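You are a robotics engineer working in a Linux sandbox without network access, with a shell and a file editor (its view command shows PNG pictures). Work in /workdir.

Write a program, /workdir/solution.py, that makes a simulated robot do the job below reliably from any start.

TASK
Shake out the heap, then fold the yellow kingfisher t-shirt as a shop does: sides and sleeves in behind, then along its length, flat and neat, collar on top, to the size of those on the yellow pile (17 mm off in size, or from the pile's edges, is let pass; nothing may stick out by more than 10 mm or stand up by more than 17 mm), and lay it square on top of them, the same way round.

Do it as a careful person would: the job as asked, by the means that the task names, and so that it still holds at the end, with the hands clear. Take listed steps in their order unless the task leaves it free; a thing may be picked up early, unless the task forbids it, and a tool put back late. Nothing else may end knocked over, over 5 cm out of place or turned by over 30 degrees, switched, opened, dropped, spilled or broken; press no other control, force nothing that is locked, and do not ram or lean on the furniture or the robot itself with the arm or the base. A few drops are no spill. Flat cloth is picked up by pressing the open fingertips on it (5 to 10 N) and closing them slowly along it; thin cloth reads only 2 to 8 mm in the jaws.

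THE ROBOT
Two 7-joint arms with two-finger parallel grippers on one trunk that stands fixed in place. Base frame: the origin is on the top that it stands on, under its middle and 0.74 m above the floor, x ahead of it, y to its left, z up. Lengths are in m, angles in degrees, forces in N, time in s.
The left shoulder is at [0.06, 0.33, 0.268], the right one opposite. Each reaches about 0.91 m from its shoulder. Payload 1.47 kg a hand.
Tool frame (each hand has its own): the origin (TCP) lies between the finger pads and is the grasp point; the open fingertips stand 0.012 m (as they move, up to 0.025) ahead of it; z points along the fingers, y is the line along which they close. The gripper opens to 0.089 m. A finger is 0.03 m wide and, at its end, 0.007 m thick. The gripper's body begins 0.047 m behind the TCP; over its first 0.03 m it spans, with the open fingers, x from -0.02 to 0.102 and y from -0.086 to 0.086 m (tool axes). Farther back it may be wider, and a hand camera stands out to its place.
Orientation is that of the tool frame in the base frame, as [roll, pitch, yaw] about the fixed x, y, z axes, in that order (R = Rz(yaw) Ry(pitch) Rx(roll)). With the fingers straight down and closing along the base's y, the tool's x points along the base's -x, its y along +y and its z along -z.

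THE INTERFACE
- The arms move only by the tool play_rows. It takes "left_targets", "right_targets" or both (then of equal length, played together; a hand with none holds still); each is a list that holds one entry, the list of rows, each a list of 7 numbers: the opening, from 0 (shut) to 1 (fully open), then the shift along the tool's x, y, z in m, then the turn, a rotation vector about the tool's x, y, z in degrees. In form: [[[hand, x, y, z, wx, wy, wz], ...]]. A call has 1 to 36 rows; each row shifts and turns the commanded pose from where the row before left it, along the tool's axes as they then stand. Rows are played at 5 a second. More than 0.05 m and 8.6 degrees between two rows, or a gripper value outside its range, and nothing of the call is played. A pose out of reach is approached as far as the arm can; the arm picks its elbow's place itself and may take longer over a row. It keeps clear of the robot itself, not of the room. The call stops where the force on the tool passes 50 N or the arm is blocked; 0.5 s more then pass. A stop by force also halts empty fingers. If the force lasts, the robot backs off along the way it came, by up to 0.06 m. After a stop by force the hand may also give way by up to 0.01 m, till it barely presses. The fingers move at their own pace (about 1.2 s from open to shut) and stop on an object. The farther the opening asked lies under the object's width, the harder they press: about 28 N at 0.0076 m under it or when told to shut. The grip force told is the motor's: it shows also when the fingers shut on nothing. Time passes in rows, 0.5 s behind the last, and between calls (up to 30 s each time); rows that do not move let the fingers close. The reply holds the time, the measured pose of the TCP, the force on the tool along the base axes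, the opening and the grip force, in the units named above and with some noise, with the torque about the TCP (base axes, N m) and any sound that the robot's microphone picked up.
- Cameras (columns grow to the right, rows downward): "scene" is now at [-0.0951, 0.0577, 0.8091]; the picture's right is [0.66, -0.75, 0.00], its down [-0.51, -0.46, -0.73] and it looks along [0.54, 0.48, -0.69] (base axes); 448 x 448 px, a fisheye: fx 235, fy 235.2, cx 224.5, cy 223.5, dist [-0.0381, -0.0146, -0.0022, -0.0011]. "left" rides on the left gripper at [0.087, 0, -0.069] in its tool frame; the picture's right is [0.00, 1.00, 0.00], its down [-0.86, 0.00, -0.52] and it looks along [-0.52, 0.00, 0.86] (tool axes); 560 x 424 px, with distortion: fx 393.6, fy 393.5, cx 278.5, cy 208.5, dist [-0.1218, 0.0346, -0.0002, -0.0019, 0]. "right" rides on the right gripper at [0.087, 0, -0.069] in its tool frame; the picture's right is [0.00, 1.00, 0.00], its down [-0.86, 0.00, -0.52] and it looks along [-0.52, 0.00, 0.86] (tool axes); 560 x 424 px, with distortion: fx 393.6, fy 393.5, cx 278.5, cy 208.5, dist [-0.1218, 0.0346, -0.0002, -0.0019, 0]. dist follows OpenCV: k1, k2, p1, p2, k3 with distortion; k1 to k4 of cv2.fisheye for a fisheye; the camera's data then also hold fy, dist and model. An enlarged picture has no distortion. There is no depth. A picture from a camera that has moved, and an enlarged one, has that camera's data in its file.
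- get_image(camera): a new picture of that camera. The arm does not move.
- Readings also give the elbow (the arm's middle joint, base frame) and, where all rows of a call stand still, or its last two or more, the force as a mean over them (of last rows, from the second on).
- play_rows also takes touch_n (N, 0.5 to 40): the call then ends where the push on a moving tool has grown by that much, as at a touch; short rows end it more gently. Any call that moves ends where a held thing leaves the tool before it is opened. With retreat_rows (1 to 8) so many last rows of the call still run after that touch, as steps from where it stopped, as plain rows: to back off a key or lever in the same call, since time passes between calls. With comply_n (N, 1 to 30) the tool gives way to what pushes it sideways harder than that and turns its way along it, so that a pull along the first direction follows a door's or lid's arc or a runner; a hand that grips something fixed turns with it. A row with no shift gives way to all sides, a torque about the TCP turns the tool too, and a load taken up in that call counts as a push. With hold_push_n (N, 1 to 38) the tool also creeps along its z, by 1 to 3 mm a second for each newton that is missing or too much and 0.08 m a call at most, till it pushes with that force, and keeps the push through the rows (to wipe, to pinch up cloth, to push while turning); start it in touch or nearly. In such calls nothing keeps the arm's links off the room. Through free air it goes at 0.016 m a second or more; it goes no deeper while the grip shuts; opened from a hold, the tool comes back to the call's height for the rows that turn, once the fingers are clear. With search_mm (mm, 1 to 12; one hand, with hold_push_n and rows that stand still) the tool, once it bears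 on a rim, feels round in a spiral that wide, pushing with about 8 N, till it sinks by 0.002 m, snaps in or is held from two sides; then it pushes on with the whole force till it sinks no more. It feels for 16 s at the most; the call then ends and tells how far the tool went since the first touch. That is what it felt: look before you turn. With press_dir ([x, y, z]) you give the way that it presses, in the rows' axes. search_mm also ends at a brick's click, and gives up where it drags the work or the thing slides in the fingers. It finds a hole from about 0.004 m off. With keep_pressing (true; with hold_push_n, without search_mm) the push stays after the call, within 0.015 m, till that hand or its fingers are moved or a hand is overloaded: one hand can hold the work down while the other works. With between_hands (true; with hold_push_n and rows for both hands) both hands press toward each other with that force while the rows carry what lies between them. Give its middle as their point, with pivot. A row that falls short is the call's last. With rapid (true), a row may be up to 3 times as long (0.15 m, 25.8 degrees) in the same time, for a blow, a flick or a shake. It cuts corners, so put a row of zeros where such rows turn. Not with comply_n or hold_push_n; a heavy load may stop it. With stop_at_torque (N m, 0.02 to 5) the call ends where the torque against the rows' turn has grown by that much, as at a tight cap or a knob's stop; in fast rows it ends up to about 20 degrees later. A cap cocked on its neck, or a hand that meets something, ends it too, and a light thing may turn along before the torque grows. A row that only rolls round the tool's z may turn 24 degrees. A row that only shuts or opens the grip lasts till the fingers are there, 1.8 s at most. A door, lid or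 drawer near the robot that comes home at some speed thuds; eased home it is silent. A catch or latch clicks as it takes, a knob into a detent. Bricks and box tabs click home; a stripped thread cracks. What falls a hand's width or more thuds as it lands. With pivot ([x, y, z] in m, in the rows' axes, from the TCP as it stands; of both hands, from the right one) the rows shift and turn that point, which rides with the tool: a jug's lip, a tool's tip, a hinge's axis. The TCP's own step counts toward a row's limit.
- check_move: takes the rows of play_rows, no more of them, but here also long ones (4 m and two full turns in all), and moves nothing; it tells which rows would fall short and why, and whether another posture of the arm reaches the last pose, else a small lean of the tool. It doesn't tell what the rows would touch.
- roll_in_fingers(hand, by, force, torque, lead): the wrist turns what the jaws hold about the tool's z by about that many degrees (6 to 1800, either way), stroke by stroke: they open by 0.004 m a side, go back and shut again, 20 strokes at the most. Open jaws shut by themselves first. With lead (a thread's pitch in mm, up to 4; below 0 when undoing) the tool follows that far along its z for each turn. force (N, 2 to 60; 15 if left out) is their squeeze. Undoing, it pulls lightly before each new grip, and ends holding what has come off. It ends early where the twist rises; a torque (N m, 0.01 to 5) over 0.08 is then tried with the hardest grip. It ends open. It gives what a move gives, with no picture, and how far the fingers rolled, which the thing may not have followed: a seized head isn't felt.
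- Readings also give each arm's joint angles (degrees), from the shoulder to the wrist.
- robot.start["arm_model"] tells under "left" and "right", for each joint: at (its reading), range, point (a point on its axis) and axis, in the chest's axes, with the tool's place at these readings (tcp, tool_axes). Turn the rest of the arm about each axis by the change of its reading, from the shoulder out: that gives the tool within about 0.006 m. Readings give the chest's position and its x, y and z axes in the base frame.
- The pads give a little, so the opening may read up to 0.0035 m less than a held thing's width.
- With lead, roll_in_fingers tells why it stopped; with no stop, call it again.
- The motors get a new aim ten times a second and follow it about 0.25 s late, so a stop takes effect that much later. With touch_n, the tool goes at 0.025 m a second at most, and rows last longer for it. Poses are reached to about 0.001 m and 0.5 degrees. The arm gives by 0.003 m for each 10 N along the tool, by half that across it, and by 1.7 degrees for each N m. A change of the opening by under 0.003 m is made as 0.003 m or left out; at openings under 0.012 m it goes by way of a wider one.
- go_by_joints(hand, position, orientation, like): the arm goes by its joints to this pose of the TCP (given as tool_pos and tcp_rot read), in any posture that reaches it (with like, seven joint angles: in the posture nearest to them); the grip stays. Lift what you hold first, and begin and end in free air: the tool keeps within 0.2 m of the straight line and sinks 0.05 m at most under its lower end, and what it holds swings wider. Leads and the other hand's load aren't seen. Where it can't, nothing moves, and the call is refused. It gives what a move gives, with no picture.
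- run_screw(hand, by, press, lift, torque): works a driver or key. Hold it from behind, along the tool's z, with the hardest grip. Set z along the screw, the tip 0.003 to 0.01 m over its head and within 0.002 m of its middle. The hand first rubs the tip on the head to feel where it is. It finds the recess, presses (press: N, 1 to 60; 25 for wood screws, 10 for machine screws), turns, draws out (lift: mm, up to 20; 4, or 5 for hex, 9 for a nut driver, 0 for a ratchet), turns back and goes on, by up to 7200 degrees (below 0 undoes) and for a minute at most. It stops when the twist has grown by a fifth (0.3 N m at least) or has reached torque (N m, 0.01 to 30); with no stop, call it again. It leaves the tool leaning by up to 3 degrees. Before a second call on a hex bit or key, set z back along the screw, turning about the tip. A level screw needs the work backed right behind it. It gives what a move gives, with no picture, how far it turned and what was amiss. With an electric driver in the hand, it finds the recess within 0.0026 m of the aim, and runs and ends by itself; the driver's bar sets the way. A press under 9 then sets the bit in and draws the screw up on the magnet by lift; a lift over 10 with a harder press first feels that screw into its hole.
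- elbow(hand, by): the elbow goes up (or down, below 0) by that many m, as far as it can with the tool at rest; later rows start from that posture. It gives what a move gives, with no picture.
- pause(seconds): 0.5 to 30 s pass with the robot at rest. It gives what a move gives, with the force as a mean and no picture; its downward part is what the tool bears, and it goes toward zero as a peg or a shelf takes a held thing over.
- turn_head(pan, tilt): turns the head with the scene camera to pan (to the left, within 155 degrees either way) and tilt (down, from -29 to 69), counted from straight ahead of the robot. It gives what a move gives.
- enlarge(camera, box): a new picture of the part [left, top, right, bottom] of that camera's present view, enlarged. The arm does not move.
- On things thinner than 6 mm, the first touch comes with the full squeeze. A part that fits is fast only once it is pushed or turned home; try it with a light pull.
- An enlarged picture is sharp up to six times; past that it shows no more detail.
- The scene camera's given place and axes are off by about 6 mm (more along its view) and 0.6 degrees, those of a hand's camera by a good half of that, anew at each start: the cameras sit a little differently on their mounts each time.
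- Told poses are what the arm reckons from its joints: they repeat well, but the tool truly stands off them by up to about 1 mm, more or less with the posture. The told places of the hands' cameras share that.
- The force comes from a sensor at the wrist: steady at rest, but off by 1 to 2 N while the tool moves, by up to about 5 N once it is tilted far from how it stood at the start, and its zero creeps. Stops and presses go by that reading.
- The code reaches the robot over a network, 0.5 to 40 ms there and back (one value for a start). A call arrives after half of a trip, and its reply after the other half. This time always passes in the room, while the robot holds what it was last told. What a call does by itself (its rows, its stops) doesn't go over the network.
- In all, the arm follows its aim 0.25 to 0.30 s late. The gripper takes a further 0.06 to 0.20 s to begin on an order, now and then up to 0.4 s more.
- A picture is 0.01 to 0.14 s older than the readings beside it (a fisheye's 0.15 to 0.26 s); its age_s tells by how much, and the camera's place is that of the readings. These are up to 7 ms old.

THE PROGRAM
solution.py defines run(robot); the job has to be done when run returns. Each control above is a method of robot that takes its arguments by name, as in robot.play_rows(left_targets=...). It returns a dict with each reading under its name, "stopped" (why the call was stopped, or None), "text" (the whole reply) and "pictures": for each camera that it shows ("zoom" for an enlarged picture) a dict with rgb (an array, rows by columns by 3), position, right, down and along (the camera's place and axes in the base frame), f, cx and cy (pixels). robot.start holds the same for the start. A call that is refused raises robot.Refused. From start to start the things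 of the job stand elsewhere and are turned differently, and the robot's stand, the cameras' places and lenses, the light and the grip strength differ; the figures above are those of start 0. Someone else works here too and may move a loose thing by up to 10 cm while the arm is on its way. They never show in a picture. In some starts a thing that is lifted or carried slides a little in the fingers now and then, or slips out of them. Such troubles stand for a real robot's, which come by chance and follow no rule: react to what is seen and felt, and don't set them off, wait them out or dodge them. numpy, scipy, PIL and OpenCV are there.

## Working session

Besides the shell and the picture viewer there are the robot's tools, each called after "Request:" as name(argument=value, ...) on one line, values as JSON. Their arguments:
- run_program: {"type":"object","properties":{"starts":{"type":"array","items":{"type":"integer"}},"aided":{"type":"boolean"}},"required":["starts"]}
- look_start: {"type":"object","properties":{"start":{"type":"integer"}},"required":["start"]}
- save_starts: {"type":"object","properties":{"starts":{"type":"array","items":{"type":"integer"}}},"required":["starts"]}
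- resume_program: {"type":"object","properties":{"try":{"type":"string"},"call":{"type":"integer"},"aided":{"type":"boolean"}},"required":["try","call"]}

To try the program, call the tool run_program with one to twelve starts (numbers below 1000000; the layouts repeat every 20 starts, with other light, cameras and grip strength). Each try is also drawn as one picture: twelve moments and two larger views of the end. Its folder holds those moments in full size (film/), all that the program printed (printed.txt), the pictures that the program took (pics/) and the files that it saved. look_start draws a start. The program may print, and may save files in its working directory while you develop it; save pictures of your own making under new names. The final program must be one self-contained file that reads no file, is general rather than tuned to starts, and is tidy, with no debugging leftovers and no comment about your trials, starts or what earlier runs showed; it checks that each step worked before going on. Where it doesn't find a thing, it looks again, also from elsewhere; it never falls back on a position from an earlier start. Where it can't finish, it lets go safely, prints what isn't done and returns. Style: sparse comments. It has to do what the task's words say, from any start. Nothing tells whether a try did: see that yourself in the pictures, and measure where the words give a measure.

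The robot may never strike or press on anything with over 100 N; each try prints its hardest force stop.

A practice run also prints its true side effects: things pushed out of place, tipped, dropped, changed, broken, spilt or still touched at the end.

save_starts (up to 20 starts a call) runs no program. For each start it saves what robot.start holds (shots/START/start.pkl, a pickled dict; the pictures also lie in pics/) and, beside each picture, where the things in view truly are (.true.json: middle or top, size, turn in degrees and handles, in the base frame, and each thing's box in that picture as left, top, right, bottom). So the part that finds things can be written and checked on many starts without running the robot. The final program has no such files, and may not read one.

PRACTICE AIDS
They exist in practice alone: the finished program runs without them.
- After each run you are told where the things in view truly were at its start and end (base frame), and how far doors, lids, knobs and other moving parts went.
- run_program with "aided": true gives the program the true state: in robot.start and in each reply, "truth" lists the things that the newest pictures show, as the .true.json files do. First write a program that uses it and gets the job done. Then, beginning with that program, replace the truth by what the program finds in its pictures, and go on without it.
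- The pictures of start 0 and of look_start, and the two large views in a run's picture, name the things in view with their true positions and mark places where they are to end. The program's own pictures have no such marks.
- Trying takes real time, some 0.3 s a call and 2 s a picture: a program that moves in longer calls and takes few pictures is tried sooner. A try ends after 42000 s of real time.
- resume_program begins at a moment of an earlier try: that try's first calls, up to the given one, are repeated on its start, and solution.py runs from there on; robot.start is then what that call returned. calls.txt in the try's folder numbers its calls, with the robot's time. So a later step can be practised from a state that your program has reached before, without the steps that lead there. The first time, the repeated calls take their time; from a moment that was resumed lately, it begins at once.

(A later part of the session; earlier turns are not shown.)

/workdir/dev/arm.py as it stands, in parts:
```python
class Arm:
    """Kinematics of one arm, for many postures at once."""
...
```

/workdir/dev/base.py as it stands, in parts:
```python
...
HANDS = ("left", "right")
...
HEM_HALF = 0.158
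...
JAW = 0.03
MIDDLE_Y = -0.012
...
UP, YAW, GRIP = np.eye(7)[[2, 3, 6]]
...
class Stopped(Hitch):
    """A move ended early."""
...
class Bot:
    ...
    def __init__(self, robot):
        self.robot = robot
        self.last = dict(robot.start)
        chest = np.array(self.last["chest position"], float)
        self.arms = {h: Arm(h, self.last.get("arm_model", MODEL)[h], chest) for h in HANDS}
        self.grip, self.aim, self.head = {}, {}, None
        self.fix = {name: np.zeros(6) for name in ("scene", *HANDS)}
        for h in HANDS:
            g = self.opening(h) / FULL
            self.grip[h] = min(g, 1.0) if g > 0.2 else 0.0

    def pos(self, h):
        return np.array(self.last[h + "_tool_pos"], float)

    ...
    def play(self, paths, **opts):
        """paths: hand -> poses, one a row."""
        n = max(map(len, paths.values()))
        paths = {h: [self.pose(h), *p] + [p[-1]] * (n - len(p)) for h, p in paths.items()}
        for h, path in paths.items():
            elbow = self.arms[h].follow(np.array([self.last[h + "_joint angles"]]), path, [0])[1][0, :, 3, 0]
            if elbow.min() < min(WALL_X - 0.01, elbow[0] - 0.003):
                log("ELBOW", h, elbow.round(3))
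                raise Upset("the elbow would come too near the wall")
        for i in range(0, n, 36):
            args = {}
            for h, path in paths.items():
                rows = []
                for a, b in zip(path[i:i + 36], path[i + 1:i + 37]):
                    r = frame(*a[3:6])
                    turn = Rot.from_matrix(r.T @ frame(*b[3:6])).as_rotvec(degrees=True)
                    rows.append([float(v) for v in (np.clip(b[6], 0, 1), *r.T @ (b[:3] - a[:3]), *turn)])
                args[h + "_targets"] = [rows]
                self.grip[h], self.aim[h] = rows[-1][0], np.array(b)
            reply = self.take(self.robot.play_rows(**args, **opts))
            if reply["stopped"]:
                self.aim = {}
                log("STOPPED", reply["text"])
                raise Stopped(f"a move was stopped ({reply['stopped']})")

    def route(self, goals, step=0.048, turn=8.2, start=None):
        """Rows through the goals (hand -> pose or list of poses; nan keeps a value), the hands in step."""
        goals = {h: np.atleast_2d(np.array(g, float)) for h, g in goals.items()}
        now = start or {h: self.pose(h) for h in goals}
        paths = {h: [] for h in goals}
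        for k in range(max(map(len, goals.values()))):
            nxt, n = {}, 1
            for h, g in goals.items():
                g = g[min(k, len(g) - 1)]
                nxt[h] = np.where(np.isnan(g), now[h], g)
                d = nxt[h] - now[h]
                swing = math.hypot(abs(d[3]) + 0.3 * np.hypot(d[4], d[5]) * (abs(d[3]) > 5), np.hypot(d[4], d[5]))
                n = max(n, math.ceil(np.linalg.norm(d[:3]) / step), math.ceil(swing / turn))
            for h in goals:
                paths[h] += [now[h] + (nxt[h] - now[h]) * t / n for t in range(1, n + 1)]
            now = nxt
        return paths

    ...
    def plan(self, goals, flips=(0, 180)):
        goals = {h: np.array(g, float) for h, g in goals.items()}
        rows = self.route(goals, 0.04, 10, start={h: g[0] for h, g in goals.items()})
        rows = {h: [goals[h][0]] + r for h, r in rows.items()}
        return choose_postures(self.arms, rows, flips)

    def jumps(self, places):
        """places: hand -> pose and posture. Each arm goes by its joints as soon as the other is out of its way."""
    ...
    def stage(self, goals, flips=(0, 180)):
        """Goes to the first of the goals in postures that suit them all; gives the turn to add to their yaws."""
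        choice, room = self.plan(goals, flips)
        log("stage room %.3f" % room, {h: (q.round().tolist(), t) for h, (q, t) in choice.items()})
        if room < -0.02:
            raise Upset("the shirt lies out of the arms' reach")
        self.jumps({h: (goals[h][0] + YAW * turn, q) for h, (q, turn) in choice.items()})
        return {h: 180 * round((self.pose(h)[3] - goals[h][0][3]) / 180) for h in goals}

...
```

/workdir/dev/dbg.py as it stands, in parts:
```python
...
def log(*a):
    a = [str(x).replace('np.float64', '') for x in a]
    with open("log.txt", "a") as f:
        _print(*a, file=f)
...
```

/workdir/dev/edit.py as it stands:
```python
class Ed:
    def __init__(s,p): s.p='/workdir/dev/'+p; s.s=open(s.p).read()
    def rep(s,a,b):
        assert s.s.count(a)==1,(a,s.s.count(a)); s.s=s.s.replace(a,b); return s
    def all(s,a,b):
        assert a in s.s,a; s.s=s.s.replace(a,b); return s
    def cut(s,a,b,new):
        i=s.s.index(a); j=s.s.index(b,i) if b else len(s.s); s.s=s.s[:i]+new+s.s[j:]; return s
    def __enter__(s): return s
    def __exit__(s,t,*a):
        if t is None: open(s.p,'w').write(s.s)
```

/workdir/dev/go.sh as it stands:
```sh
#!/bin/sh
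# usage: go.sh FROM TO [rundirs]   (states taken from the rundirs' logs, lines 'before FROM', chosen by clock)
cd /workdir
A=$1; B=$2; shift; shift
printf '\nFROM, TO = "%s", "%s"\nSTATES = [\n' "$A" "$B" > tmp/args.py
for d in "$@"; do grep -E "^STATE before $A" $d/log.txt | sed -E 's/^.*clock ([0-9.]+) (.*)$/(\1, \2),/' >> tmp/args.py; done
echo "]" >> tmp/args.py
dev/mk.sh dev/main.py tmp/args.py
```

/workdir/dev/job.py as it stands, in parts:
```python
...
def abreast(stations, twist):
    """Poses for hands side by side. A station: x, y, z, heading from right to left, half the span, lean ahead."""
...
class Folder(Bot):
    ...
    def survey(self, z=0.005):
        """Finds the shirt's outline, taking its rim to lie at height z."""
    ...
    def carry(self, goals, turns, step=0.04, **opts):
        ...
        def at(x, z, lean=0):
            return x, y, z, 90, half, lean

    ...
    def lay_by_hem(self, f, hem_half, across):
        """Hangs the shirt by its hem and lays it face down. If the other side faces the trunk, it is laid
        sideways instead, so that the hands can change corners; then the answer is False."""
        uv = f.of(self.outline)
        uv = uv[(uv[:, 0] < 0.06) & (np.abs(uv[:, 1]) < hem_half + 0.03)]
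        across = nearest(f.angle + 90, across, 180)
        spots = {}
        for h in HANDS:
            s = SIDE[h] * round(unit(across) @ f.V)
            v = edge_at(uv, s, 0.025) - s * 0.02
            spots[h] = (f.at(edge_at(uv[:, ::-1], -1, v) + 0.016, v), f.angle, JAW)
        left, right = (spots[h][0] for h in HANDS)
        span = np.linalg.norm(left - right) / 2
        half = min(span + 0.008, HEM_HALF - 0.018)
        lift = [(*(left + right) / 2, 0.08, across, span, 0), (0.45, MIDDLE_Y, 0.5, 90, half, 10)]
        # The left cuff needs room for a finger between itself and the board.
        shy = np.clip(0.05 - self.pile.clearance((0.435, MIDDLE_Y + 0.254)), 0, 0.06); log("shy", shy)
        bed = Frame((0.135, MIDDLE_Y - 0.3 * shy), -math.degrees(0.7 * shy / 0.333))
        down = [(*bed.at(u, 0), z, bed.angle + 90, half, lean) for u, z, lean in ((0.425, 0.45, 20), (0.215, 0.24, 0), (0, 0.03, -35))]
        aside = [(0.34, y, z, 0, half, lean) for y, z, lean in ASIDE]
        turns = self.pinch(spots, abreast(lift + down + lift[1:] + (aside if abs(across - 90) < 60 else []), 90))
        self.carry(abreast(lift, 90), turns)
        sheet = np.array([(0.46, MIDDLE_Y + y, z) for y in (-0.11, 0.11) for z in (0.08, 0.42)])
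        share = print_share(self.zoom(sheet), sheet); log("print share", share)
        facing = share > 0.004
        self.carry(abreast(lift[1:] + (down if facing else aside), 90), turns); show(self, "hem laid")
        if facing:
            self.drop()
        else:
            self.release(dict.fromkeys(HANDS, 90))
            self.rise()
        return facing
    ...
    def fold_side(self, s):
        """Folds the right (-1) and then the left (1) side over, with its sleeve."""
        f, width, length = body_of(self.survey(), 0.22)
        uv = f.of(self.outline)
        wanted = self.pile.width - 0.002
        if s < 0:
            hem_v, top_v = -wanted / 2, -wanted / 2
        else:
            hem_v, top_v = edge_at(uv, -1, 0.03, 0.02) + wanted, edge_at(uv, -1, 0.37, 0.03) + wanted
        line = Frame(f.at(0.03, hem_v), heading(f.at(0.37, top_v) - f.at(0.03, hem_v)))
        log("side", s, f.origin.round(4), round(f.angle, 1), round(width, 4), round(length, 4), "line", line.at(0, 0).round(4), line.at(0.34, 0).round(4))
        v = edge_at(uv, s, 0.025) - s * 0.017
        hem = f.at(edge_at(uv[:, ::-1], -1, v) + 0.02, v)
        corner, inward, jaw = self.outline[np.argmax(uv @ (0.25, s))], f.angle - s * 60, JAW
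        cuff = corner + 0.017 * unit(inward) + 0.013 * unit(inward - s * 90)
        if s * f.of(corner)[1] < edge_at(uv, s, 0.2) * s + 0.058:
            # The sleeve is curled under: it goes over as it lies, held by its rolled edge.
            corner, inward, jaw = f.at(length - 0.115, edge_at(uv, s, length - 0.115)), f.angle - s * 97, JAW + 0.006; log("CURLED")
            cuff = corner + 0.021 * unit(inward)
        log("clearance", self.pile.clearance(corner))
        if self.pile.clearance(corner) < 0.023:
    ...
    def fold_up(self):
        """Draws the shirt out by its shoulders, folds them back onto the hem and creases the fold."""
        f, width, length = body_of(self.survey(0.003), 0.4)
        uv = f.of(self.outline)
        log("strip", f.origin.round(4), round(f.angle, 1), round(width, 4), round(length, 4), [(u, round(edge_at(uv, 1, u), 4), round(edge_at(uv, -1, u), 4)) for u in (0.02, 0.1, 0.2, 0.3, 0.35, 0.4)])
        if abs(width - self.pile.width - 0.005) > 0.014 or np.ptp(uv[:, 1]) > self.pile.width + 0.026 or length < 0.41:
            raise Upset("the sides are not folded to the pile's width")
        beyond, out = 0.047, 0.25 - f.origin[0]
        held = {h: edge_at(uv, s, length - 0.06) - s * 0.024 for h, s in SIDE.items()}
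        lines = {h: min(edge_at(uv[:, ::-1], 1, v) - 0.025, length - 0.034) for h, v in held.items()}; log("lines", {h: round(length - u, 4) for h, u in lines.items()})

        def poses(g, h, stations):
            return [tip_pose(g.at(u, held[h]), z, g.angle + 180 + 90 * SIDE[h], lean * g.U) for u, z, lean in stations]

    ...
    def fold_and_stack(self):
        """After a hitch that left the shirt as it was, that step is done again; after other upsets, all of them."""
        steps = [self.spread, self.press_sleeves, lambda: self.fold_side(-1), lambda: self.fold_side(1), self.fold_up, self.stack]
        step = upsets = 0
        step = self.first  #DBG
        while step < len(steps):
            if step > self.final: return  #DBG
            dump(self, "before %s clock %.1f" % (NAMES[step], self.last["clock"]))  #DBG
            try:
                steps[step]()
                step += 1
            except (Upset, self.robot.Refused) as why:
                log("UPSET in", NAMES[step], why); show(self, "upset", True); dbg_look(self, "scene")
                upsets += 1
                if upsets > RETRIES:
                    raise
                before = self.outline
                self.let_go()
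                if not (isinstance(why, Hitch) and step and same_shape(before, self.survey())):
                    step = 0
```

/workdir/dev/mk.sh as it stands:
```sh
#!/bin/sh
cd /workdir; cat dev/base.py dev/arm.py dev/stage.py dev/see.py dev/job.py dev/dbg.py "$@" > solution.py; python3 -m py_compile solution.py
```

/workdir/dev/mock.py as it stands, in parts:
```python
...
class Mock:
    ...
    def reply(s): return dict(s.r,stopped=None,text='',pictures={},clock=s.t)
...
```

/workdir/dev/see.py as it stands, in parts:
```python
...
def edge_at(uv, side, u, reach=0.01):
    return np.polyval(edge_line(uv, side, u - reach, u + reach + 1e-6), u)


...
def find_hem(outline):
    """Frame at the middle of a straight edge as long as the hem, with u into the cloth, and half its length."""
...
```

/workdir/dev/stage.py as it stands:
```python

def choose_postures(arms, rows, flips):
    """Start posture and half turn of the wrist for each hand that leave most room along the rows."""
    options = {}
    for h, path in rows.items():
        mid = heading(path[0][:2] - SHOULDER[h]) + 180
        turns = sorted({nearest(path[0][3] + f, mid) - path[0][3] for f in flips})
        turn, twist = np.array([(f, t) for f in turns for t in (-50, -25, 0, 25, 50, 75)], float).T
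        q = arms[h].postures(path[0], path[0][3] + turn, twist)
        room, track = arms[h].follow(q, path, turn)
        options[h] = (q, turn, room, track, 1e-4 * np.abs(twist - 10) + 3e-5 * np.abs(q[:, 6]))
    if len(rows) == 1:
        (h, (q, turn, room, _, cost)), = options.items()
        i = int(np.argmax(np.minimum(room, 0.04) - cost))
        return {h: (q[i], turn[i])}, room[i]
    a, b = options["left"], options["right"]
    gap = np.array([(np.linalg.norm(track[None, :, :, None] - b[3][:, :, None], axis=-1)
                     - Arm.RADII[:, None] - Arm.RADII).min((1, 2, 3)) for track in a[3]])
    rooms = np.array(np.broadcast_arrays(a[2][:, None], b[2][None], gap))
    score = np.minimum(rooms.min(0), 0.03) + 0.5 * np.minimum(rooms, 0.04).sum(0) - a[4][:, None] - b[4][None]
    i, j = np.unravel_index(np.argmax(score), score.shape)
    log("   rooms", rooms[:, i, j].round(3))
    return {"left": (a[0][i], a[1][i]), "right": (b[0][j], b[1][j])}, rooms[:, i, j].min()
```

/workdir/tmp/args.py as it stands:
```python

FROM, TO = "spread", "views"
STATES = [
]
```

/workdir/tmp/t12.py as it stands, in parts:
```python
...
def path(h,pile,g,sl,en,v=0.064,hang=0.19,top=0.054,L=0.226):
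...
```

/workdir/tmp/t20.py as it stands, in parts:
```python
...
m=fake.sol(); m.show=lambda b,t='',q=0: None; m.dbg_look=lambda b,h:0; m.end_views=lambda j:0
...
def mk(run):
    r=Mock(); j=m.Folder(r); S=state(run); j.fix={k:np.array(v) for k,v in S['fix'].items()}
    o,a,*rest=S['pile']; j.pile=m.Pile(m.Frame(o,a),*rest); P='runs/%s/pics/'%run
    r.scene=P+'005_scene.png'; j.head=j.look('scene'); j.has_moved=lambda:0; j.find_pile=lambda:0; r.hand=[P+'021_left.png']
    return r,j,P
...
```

```bash
cd /workdir && cp dev/job.py tmp/job_038.py && python3 - <<'E'
import sys; sys.path.insert(0,'dev')
from edit import Ed
with Ed('stage.py') as e:
    e.rep("def choose_postures(arms, rows, flips):","def choose_postures(arms, rows, flips, shunned):")
    e.rep("        options[h] = (q, turn, room, track, 1e-4 * np.abs(twist - 10) + 3e-5 * np.abs(q[:, 6]))",
          "        cost = 1e-4 * np.abs(twist - 10) + 3e-5 * np.abs(q[:, 6]) + sum(0.015 * (np.abs(twist - t[h]) < 13) for t in shunned)\n        options[h] = (q, turn, room, track, cost)")
    e.cut("    gap = np.array([(np.linalg.norm(track","    score =",'''    gaps = np.array([np.linalg.norm(track[None, :, :, None] - b[3][:, :, None], axis=-1).min(1) for track in a[3]])
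    gaps -= Arm.RADII[:, None] + Arm.RADII
    links = np.minimum(gaps[:, :, 3:8].min((2, 3)), gaps[..., 3:8].min((2, 3)))
    rooms = np.array(np.broadcast_arrays(a[2][:, None], b[2][None], gaps.min((2, 3))))
''')
    e.rep("0.5 * np.minimum(rooms, 0.04).sum(0) - a[4]","0.5 * (np.minimum(rooms, 0.04).sum(0) + np.minimum(links, 0.065)) - a[4]")
    e.rep('rooms[:, i, j].round(3))','rooms[:, i, j].round(3), "links", links[i, j].round(3))')
with Ed('base.py') as e:
    e.rep("return choose_postures(self.arms, rows, flips)","return choose_postures(self.arms, rows, flips, self.shunned)")
    e.rep("        self.grip, self.aim, self.head = {}, {}, None\n","        self.grip, self.aim, self.head, self.shunned, self.twists = {}, {}, None, [], {}\n")
    e.cut('            if reply["stopped"]:','    def route(','''            short = max(np.linalg.norm(self.aim[h][:3] - self.pos(h)) for h in paths)
            if short > 0.008 and not reply["stopped"]: log("SHORT", round(short, 3), [l for l in reply["text"].split("\\n") if "reach" in l])  #DBG
            if reply["stopped"] or short > 0.025:
                self.aim = {}
                if "blocked" in (reply["stopped"] or "blocked"):
                    self.shunned.append(dict(self.twists))
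                log("STOPPED", reply["text"])
                raise Stopped(f"a move ended early ({reply['stopped'] or 'it fell short'})")

''')
    e.rep("        self.jumps({h: (goals[h][0] + YAW * turn, q) for h, (q, turn) in choice.items()})\n",
          "        self.twists = {h: choice[h][0][2] if h in choice else np.inf for h in HANDS}\n        self.jumps({h: (goals[h][0] + YAW * turn, q) for h, (q, turn) in choice.items()})\n")
    e.rep("self.head, self.shunned, self.twists = {}, {}, None, [], {}\n","self.head = {}, {}, None\n        self.twists, self.shunned = dict.fromkeys(HANDS, np.inf), []\n")
with Ed('job.py') as e:
    e.rep("                steps[step]()\n                step += 1\n","                steps[step]()\n                step, self.shunned = step + 1, []\n")
    e.rep("v = edge_at(uv, s, 0.025) - s * 0.02\n            spots[h] = (f.at(edge_at(uv[:, ::-1], -1, v) + 0.016, v), f.angle, JAW)",
          "v = edge_at(uv, s, 0.025) - s * 0.012\n            spots[h] = (f.at(edge_at(uv[:, ::-1], -1, v - s * 0.006) + 0.019, v), f.angle, JAW + 0.002)")
    e.rep("half = min(span + 0.008, HEM_HALF - 0.018)","half = min(span + 0.008, HEM_HALF - 0.01)")
    e.rep("        self.carry(abreast(lift, 90), turns)\n","        self.carry(abreast(lift, 90), turns)\n        self.carry(abreast([(0.45, MIDDLE_Y, z, 90, half, 10) for z in (0.58, 0.58, 0.5, 0.58, 0.5, 0.5, 0.5)], 90), turns, 0.13, rapid=True)\n")
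    e.rep("v = edge_at(uv, s, 0.025) - s * 0.017\n","v = edge_at(uv, s, 0.025) - s * 0.019\n")
    e.rep("wanted = self.pile.width - 0.002","wanted = self.pile.width + 0.001")
    e.rep("abs(width - self.pile.width - 0.005) > 0.014","abs(width - self.pile.width - 0.007) > 0.016")
E
dev/go.sh spread spread; cat > tmp/t26.py <<'E'
import sys; sys.path.insert(0,'/workdir/tmp')
from t20 import *
for run,n,k,h in (('038_start204',106,85,None),('038_start210',114,84,135),('038_start112',114,85,135),('038_start200',96,0,118)):
    r,j,P=mk(run); print('==',run)
    if k:
        m.print_share=lambda *a:1
        r.scene=P+'%03d_zoom.png'%k; j.survey(); j.lay_by_hem(*m.find_hem(j.outline),180)
    r.scene=P+'%03d_zoom.png'%n; j.fold_side(-1)
    if h: r.scene=P+'%03d_zoom.png'%h; j.fold_side(1)
E
python3 tmp/t26.py 2>&1 | grep -E "^==|stage|links|!|Error|Upset|SHORT" | sed 's/np.float64//g' | awk '/rooms/{r=$0;next} /stage/{print r " " $0;next} {print}' | cut -c1-200 | head -40
```

```text
== 038_start204
   rooms [-0.001  0.013  0.106] links 0.106 stage room -0.001 {'left': ([28.0, -41.0, 25.0, 162.0, 19.0, 57.0, 38.0], (-180.0)), 'right': ([30.0, 39.0, 25.0, 78.0, -17.0, 67.0, 57.0], (0.0))}
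   rooms [0.028 0.056 0.019] links 0.05 stage room 0.019 {'left': ([0.0, 23.0, 75.0, 121.0, -27.0, 56.0, 111.0], (0.0)), 'right': ([18.0, -9.0, 0.0, 140.0, -0.0, 49.0, 13.0], (0.0))}
== 038_start210
   rooms [-0.004  0.012  0.104] links 0.104 stage room -0.004 {'left': ([28.0, -41.0, 25.0, 162.0, 19.0, 57.0, 37.0], (-180.0)), 'right': ([31.0, 40.0, 25.0, 76.0, -17.0, 67.0, 57.0], (0.0))}
   ! left t=1.1 [0.189 0.148 0.033] elbow -0.024 miss 0.000 [ 37. -26.  28. 179.  33.  25.  33.]
   ! left t=1.1 [0.189 0.148 0.025] elbow -0.010 miss 0.000 [ 37. -22.  28. 179.  34.  22.  32.]
   ! left t=2.4 [0.189 0.148 0.022] elbow -0.005 miss 0.000 [ 37. -21.  28. 179.  34.  20.  32.]
   rooms [0.035 0.026 0.033] links 0.062 stage room 0.026 {'left': ([0.0, 23.0, 75.0, 121.0, -27.0, 56.0, 106.0], (0.0)), 'right': ([38.0, -29.0, -25.0, 155.0, -15.0, 52.0, 60.0], (0.0))}
   rooms [0.053 0.012 0.045] links 0.045 stage room 0.012 {'left': ([21.0, -4.0, 0.0, 136.0, 0.0, 49.0, 46.0], (0.0)), 'right': ([0.0, 23.0, 75.0, 121.0, -27.0, 56.0, 95.0], (0.0))}
== 038_start112
   rooms [-0.004  0.013  0.103] links 0.103 stage room -0.004 {'left': ([28.0, -41.0, 25.0, 162.0, 19.0, 57.0, 36.0], (-180.0)), 'right': ([31.0, 39.0, 25.0, 78.0, -17.0, 67.0, 59.0], (0.0))}
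   rooms [0.032 0.05  0.031] links 0.07 stage room 0.031 {'left': ([0.0, 23.0, 75.0, 121.0, -27.0, 56.0, 101.0], (0.0)), 'right': ([40.0, -16.0, -25.0, 146.0, -9.0, 49.0, 20.0], (0.0))}
   rooms [0.063 0.014 0.023] links 0.023 stage room 0.014 {'left': ([27.0, -2.0, 0.0, 133.0, 0.0, 49.0, 13.0], (0.0)), 'right': ([0.0, 23.0, 75.0, 121.0, -27.0, 56.0, 97.0], (0.0))}
== 038_start200
   rooms [0.042 0.05  0.027] links 0.071 stage room 0.027 {'left': ([0.0, 23.0, 75.0, 121.0, -27.0, 56.0, 106.0], (0.0)), 'right': ([37.0, -16.0, -25.0, 146.0, -9.0, 49.0, 18.0], (0.0))}
   rooms [0.051 0.012 0.043] links 0.043 stage room 0.012 {'left': ([48.0, -9.0, -25.0, 139.0, -5.0, 49.0, 51.0], (0.0)), 'right': ([0.0, 23.0, 75.0, 121.0, -27.0, 56.0, 96.0], (0.0))}
```

```bash
cd /workdir && ls dev && wc -l dev/*.py && cat dev/go.sh
```

```text
arm.py
base.py
cloth.py
dbg.py
e1.py
e10.py
e11.py
e12.py
e13.py
e14.py
e15.py
e16.py
e17.py
e18.py
e19.py
e2.py
e3.py
e4.py
e5.py
e6.py
e7.py
e8.py
e9.py
edit.py
ends.py
fake.py
go.sh
job.py
kin.py
last.sh
main.py
mk.sh
mock.py
mont.py
old
ops.py
see.py
stage.py
sum.sh
tools.py
    68 dev/arm.py
   295 dev/base.py
   134 dev/cloth.py
    27 dev/dbg.py
    17 dev/e1.py
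    10 dev/e10.py
    15 dev/e11.py
    11 dev/e12.py
    12 dev/e13.py
     7 dev/e14.py
    37 dev/e15.py
    27 dev/e16.py
    81 dev/e17.py
    90 dev/e18.py
    20 dev/e19.py
    47 dev/e2.py
    23 dev/e3.py
    14 dev/e4.py
    66 dev/e5.py
    38 dev/e6.py
    23 dev/e7.py
    27 dev/e8.py
    20 dev/e9.py
    11 dev/edit.py
    13 dev/ends.py
    25 dev/fake.py
   506 dev/job.py
    22 dev/kin.py
    46 dev/main.py
    37 dev/mock.py
    15 dev/mont.py
    12 dev/ops.py
   273 dev/see.py
    26 dev/stage.py
    22 dev/tools.py
  2117 total
#!/bin/sh
# usage: go.sh FROM TO [rundirs]   (states taken from the rundirs' logs, lines 'before FROM', chosen by clock)
cd /workdir
A=$1; B=$2; shift; shift
printf '\nFROM, TO = "%s", "%s"\nSTATES = [\n' "$A" "$B" > tmp/args.py
for d in "$@"; do grep -E "^STATE before $A" $d/log.txt | sed -E 's/^.*clock ([0-9.]+) (.*)$/(\1, \2),/' >> tmp/args.py; done
echo "]" >> tmp/args.py
dev/mk.sh dev/main.py tmp/args.py
```

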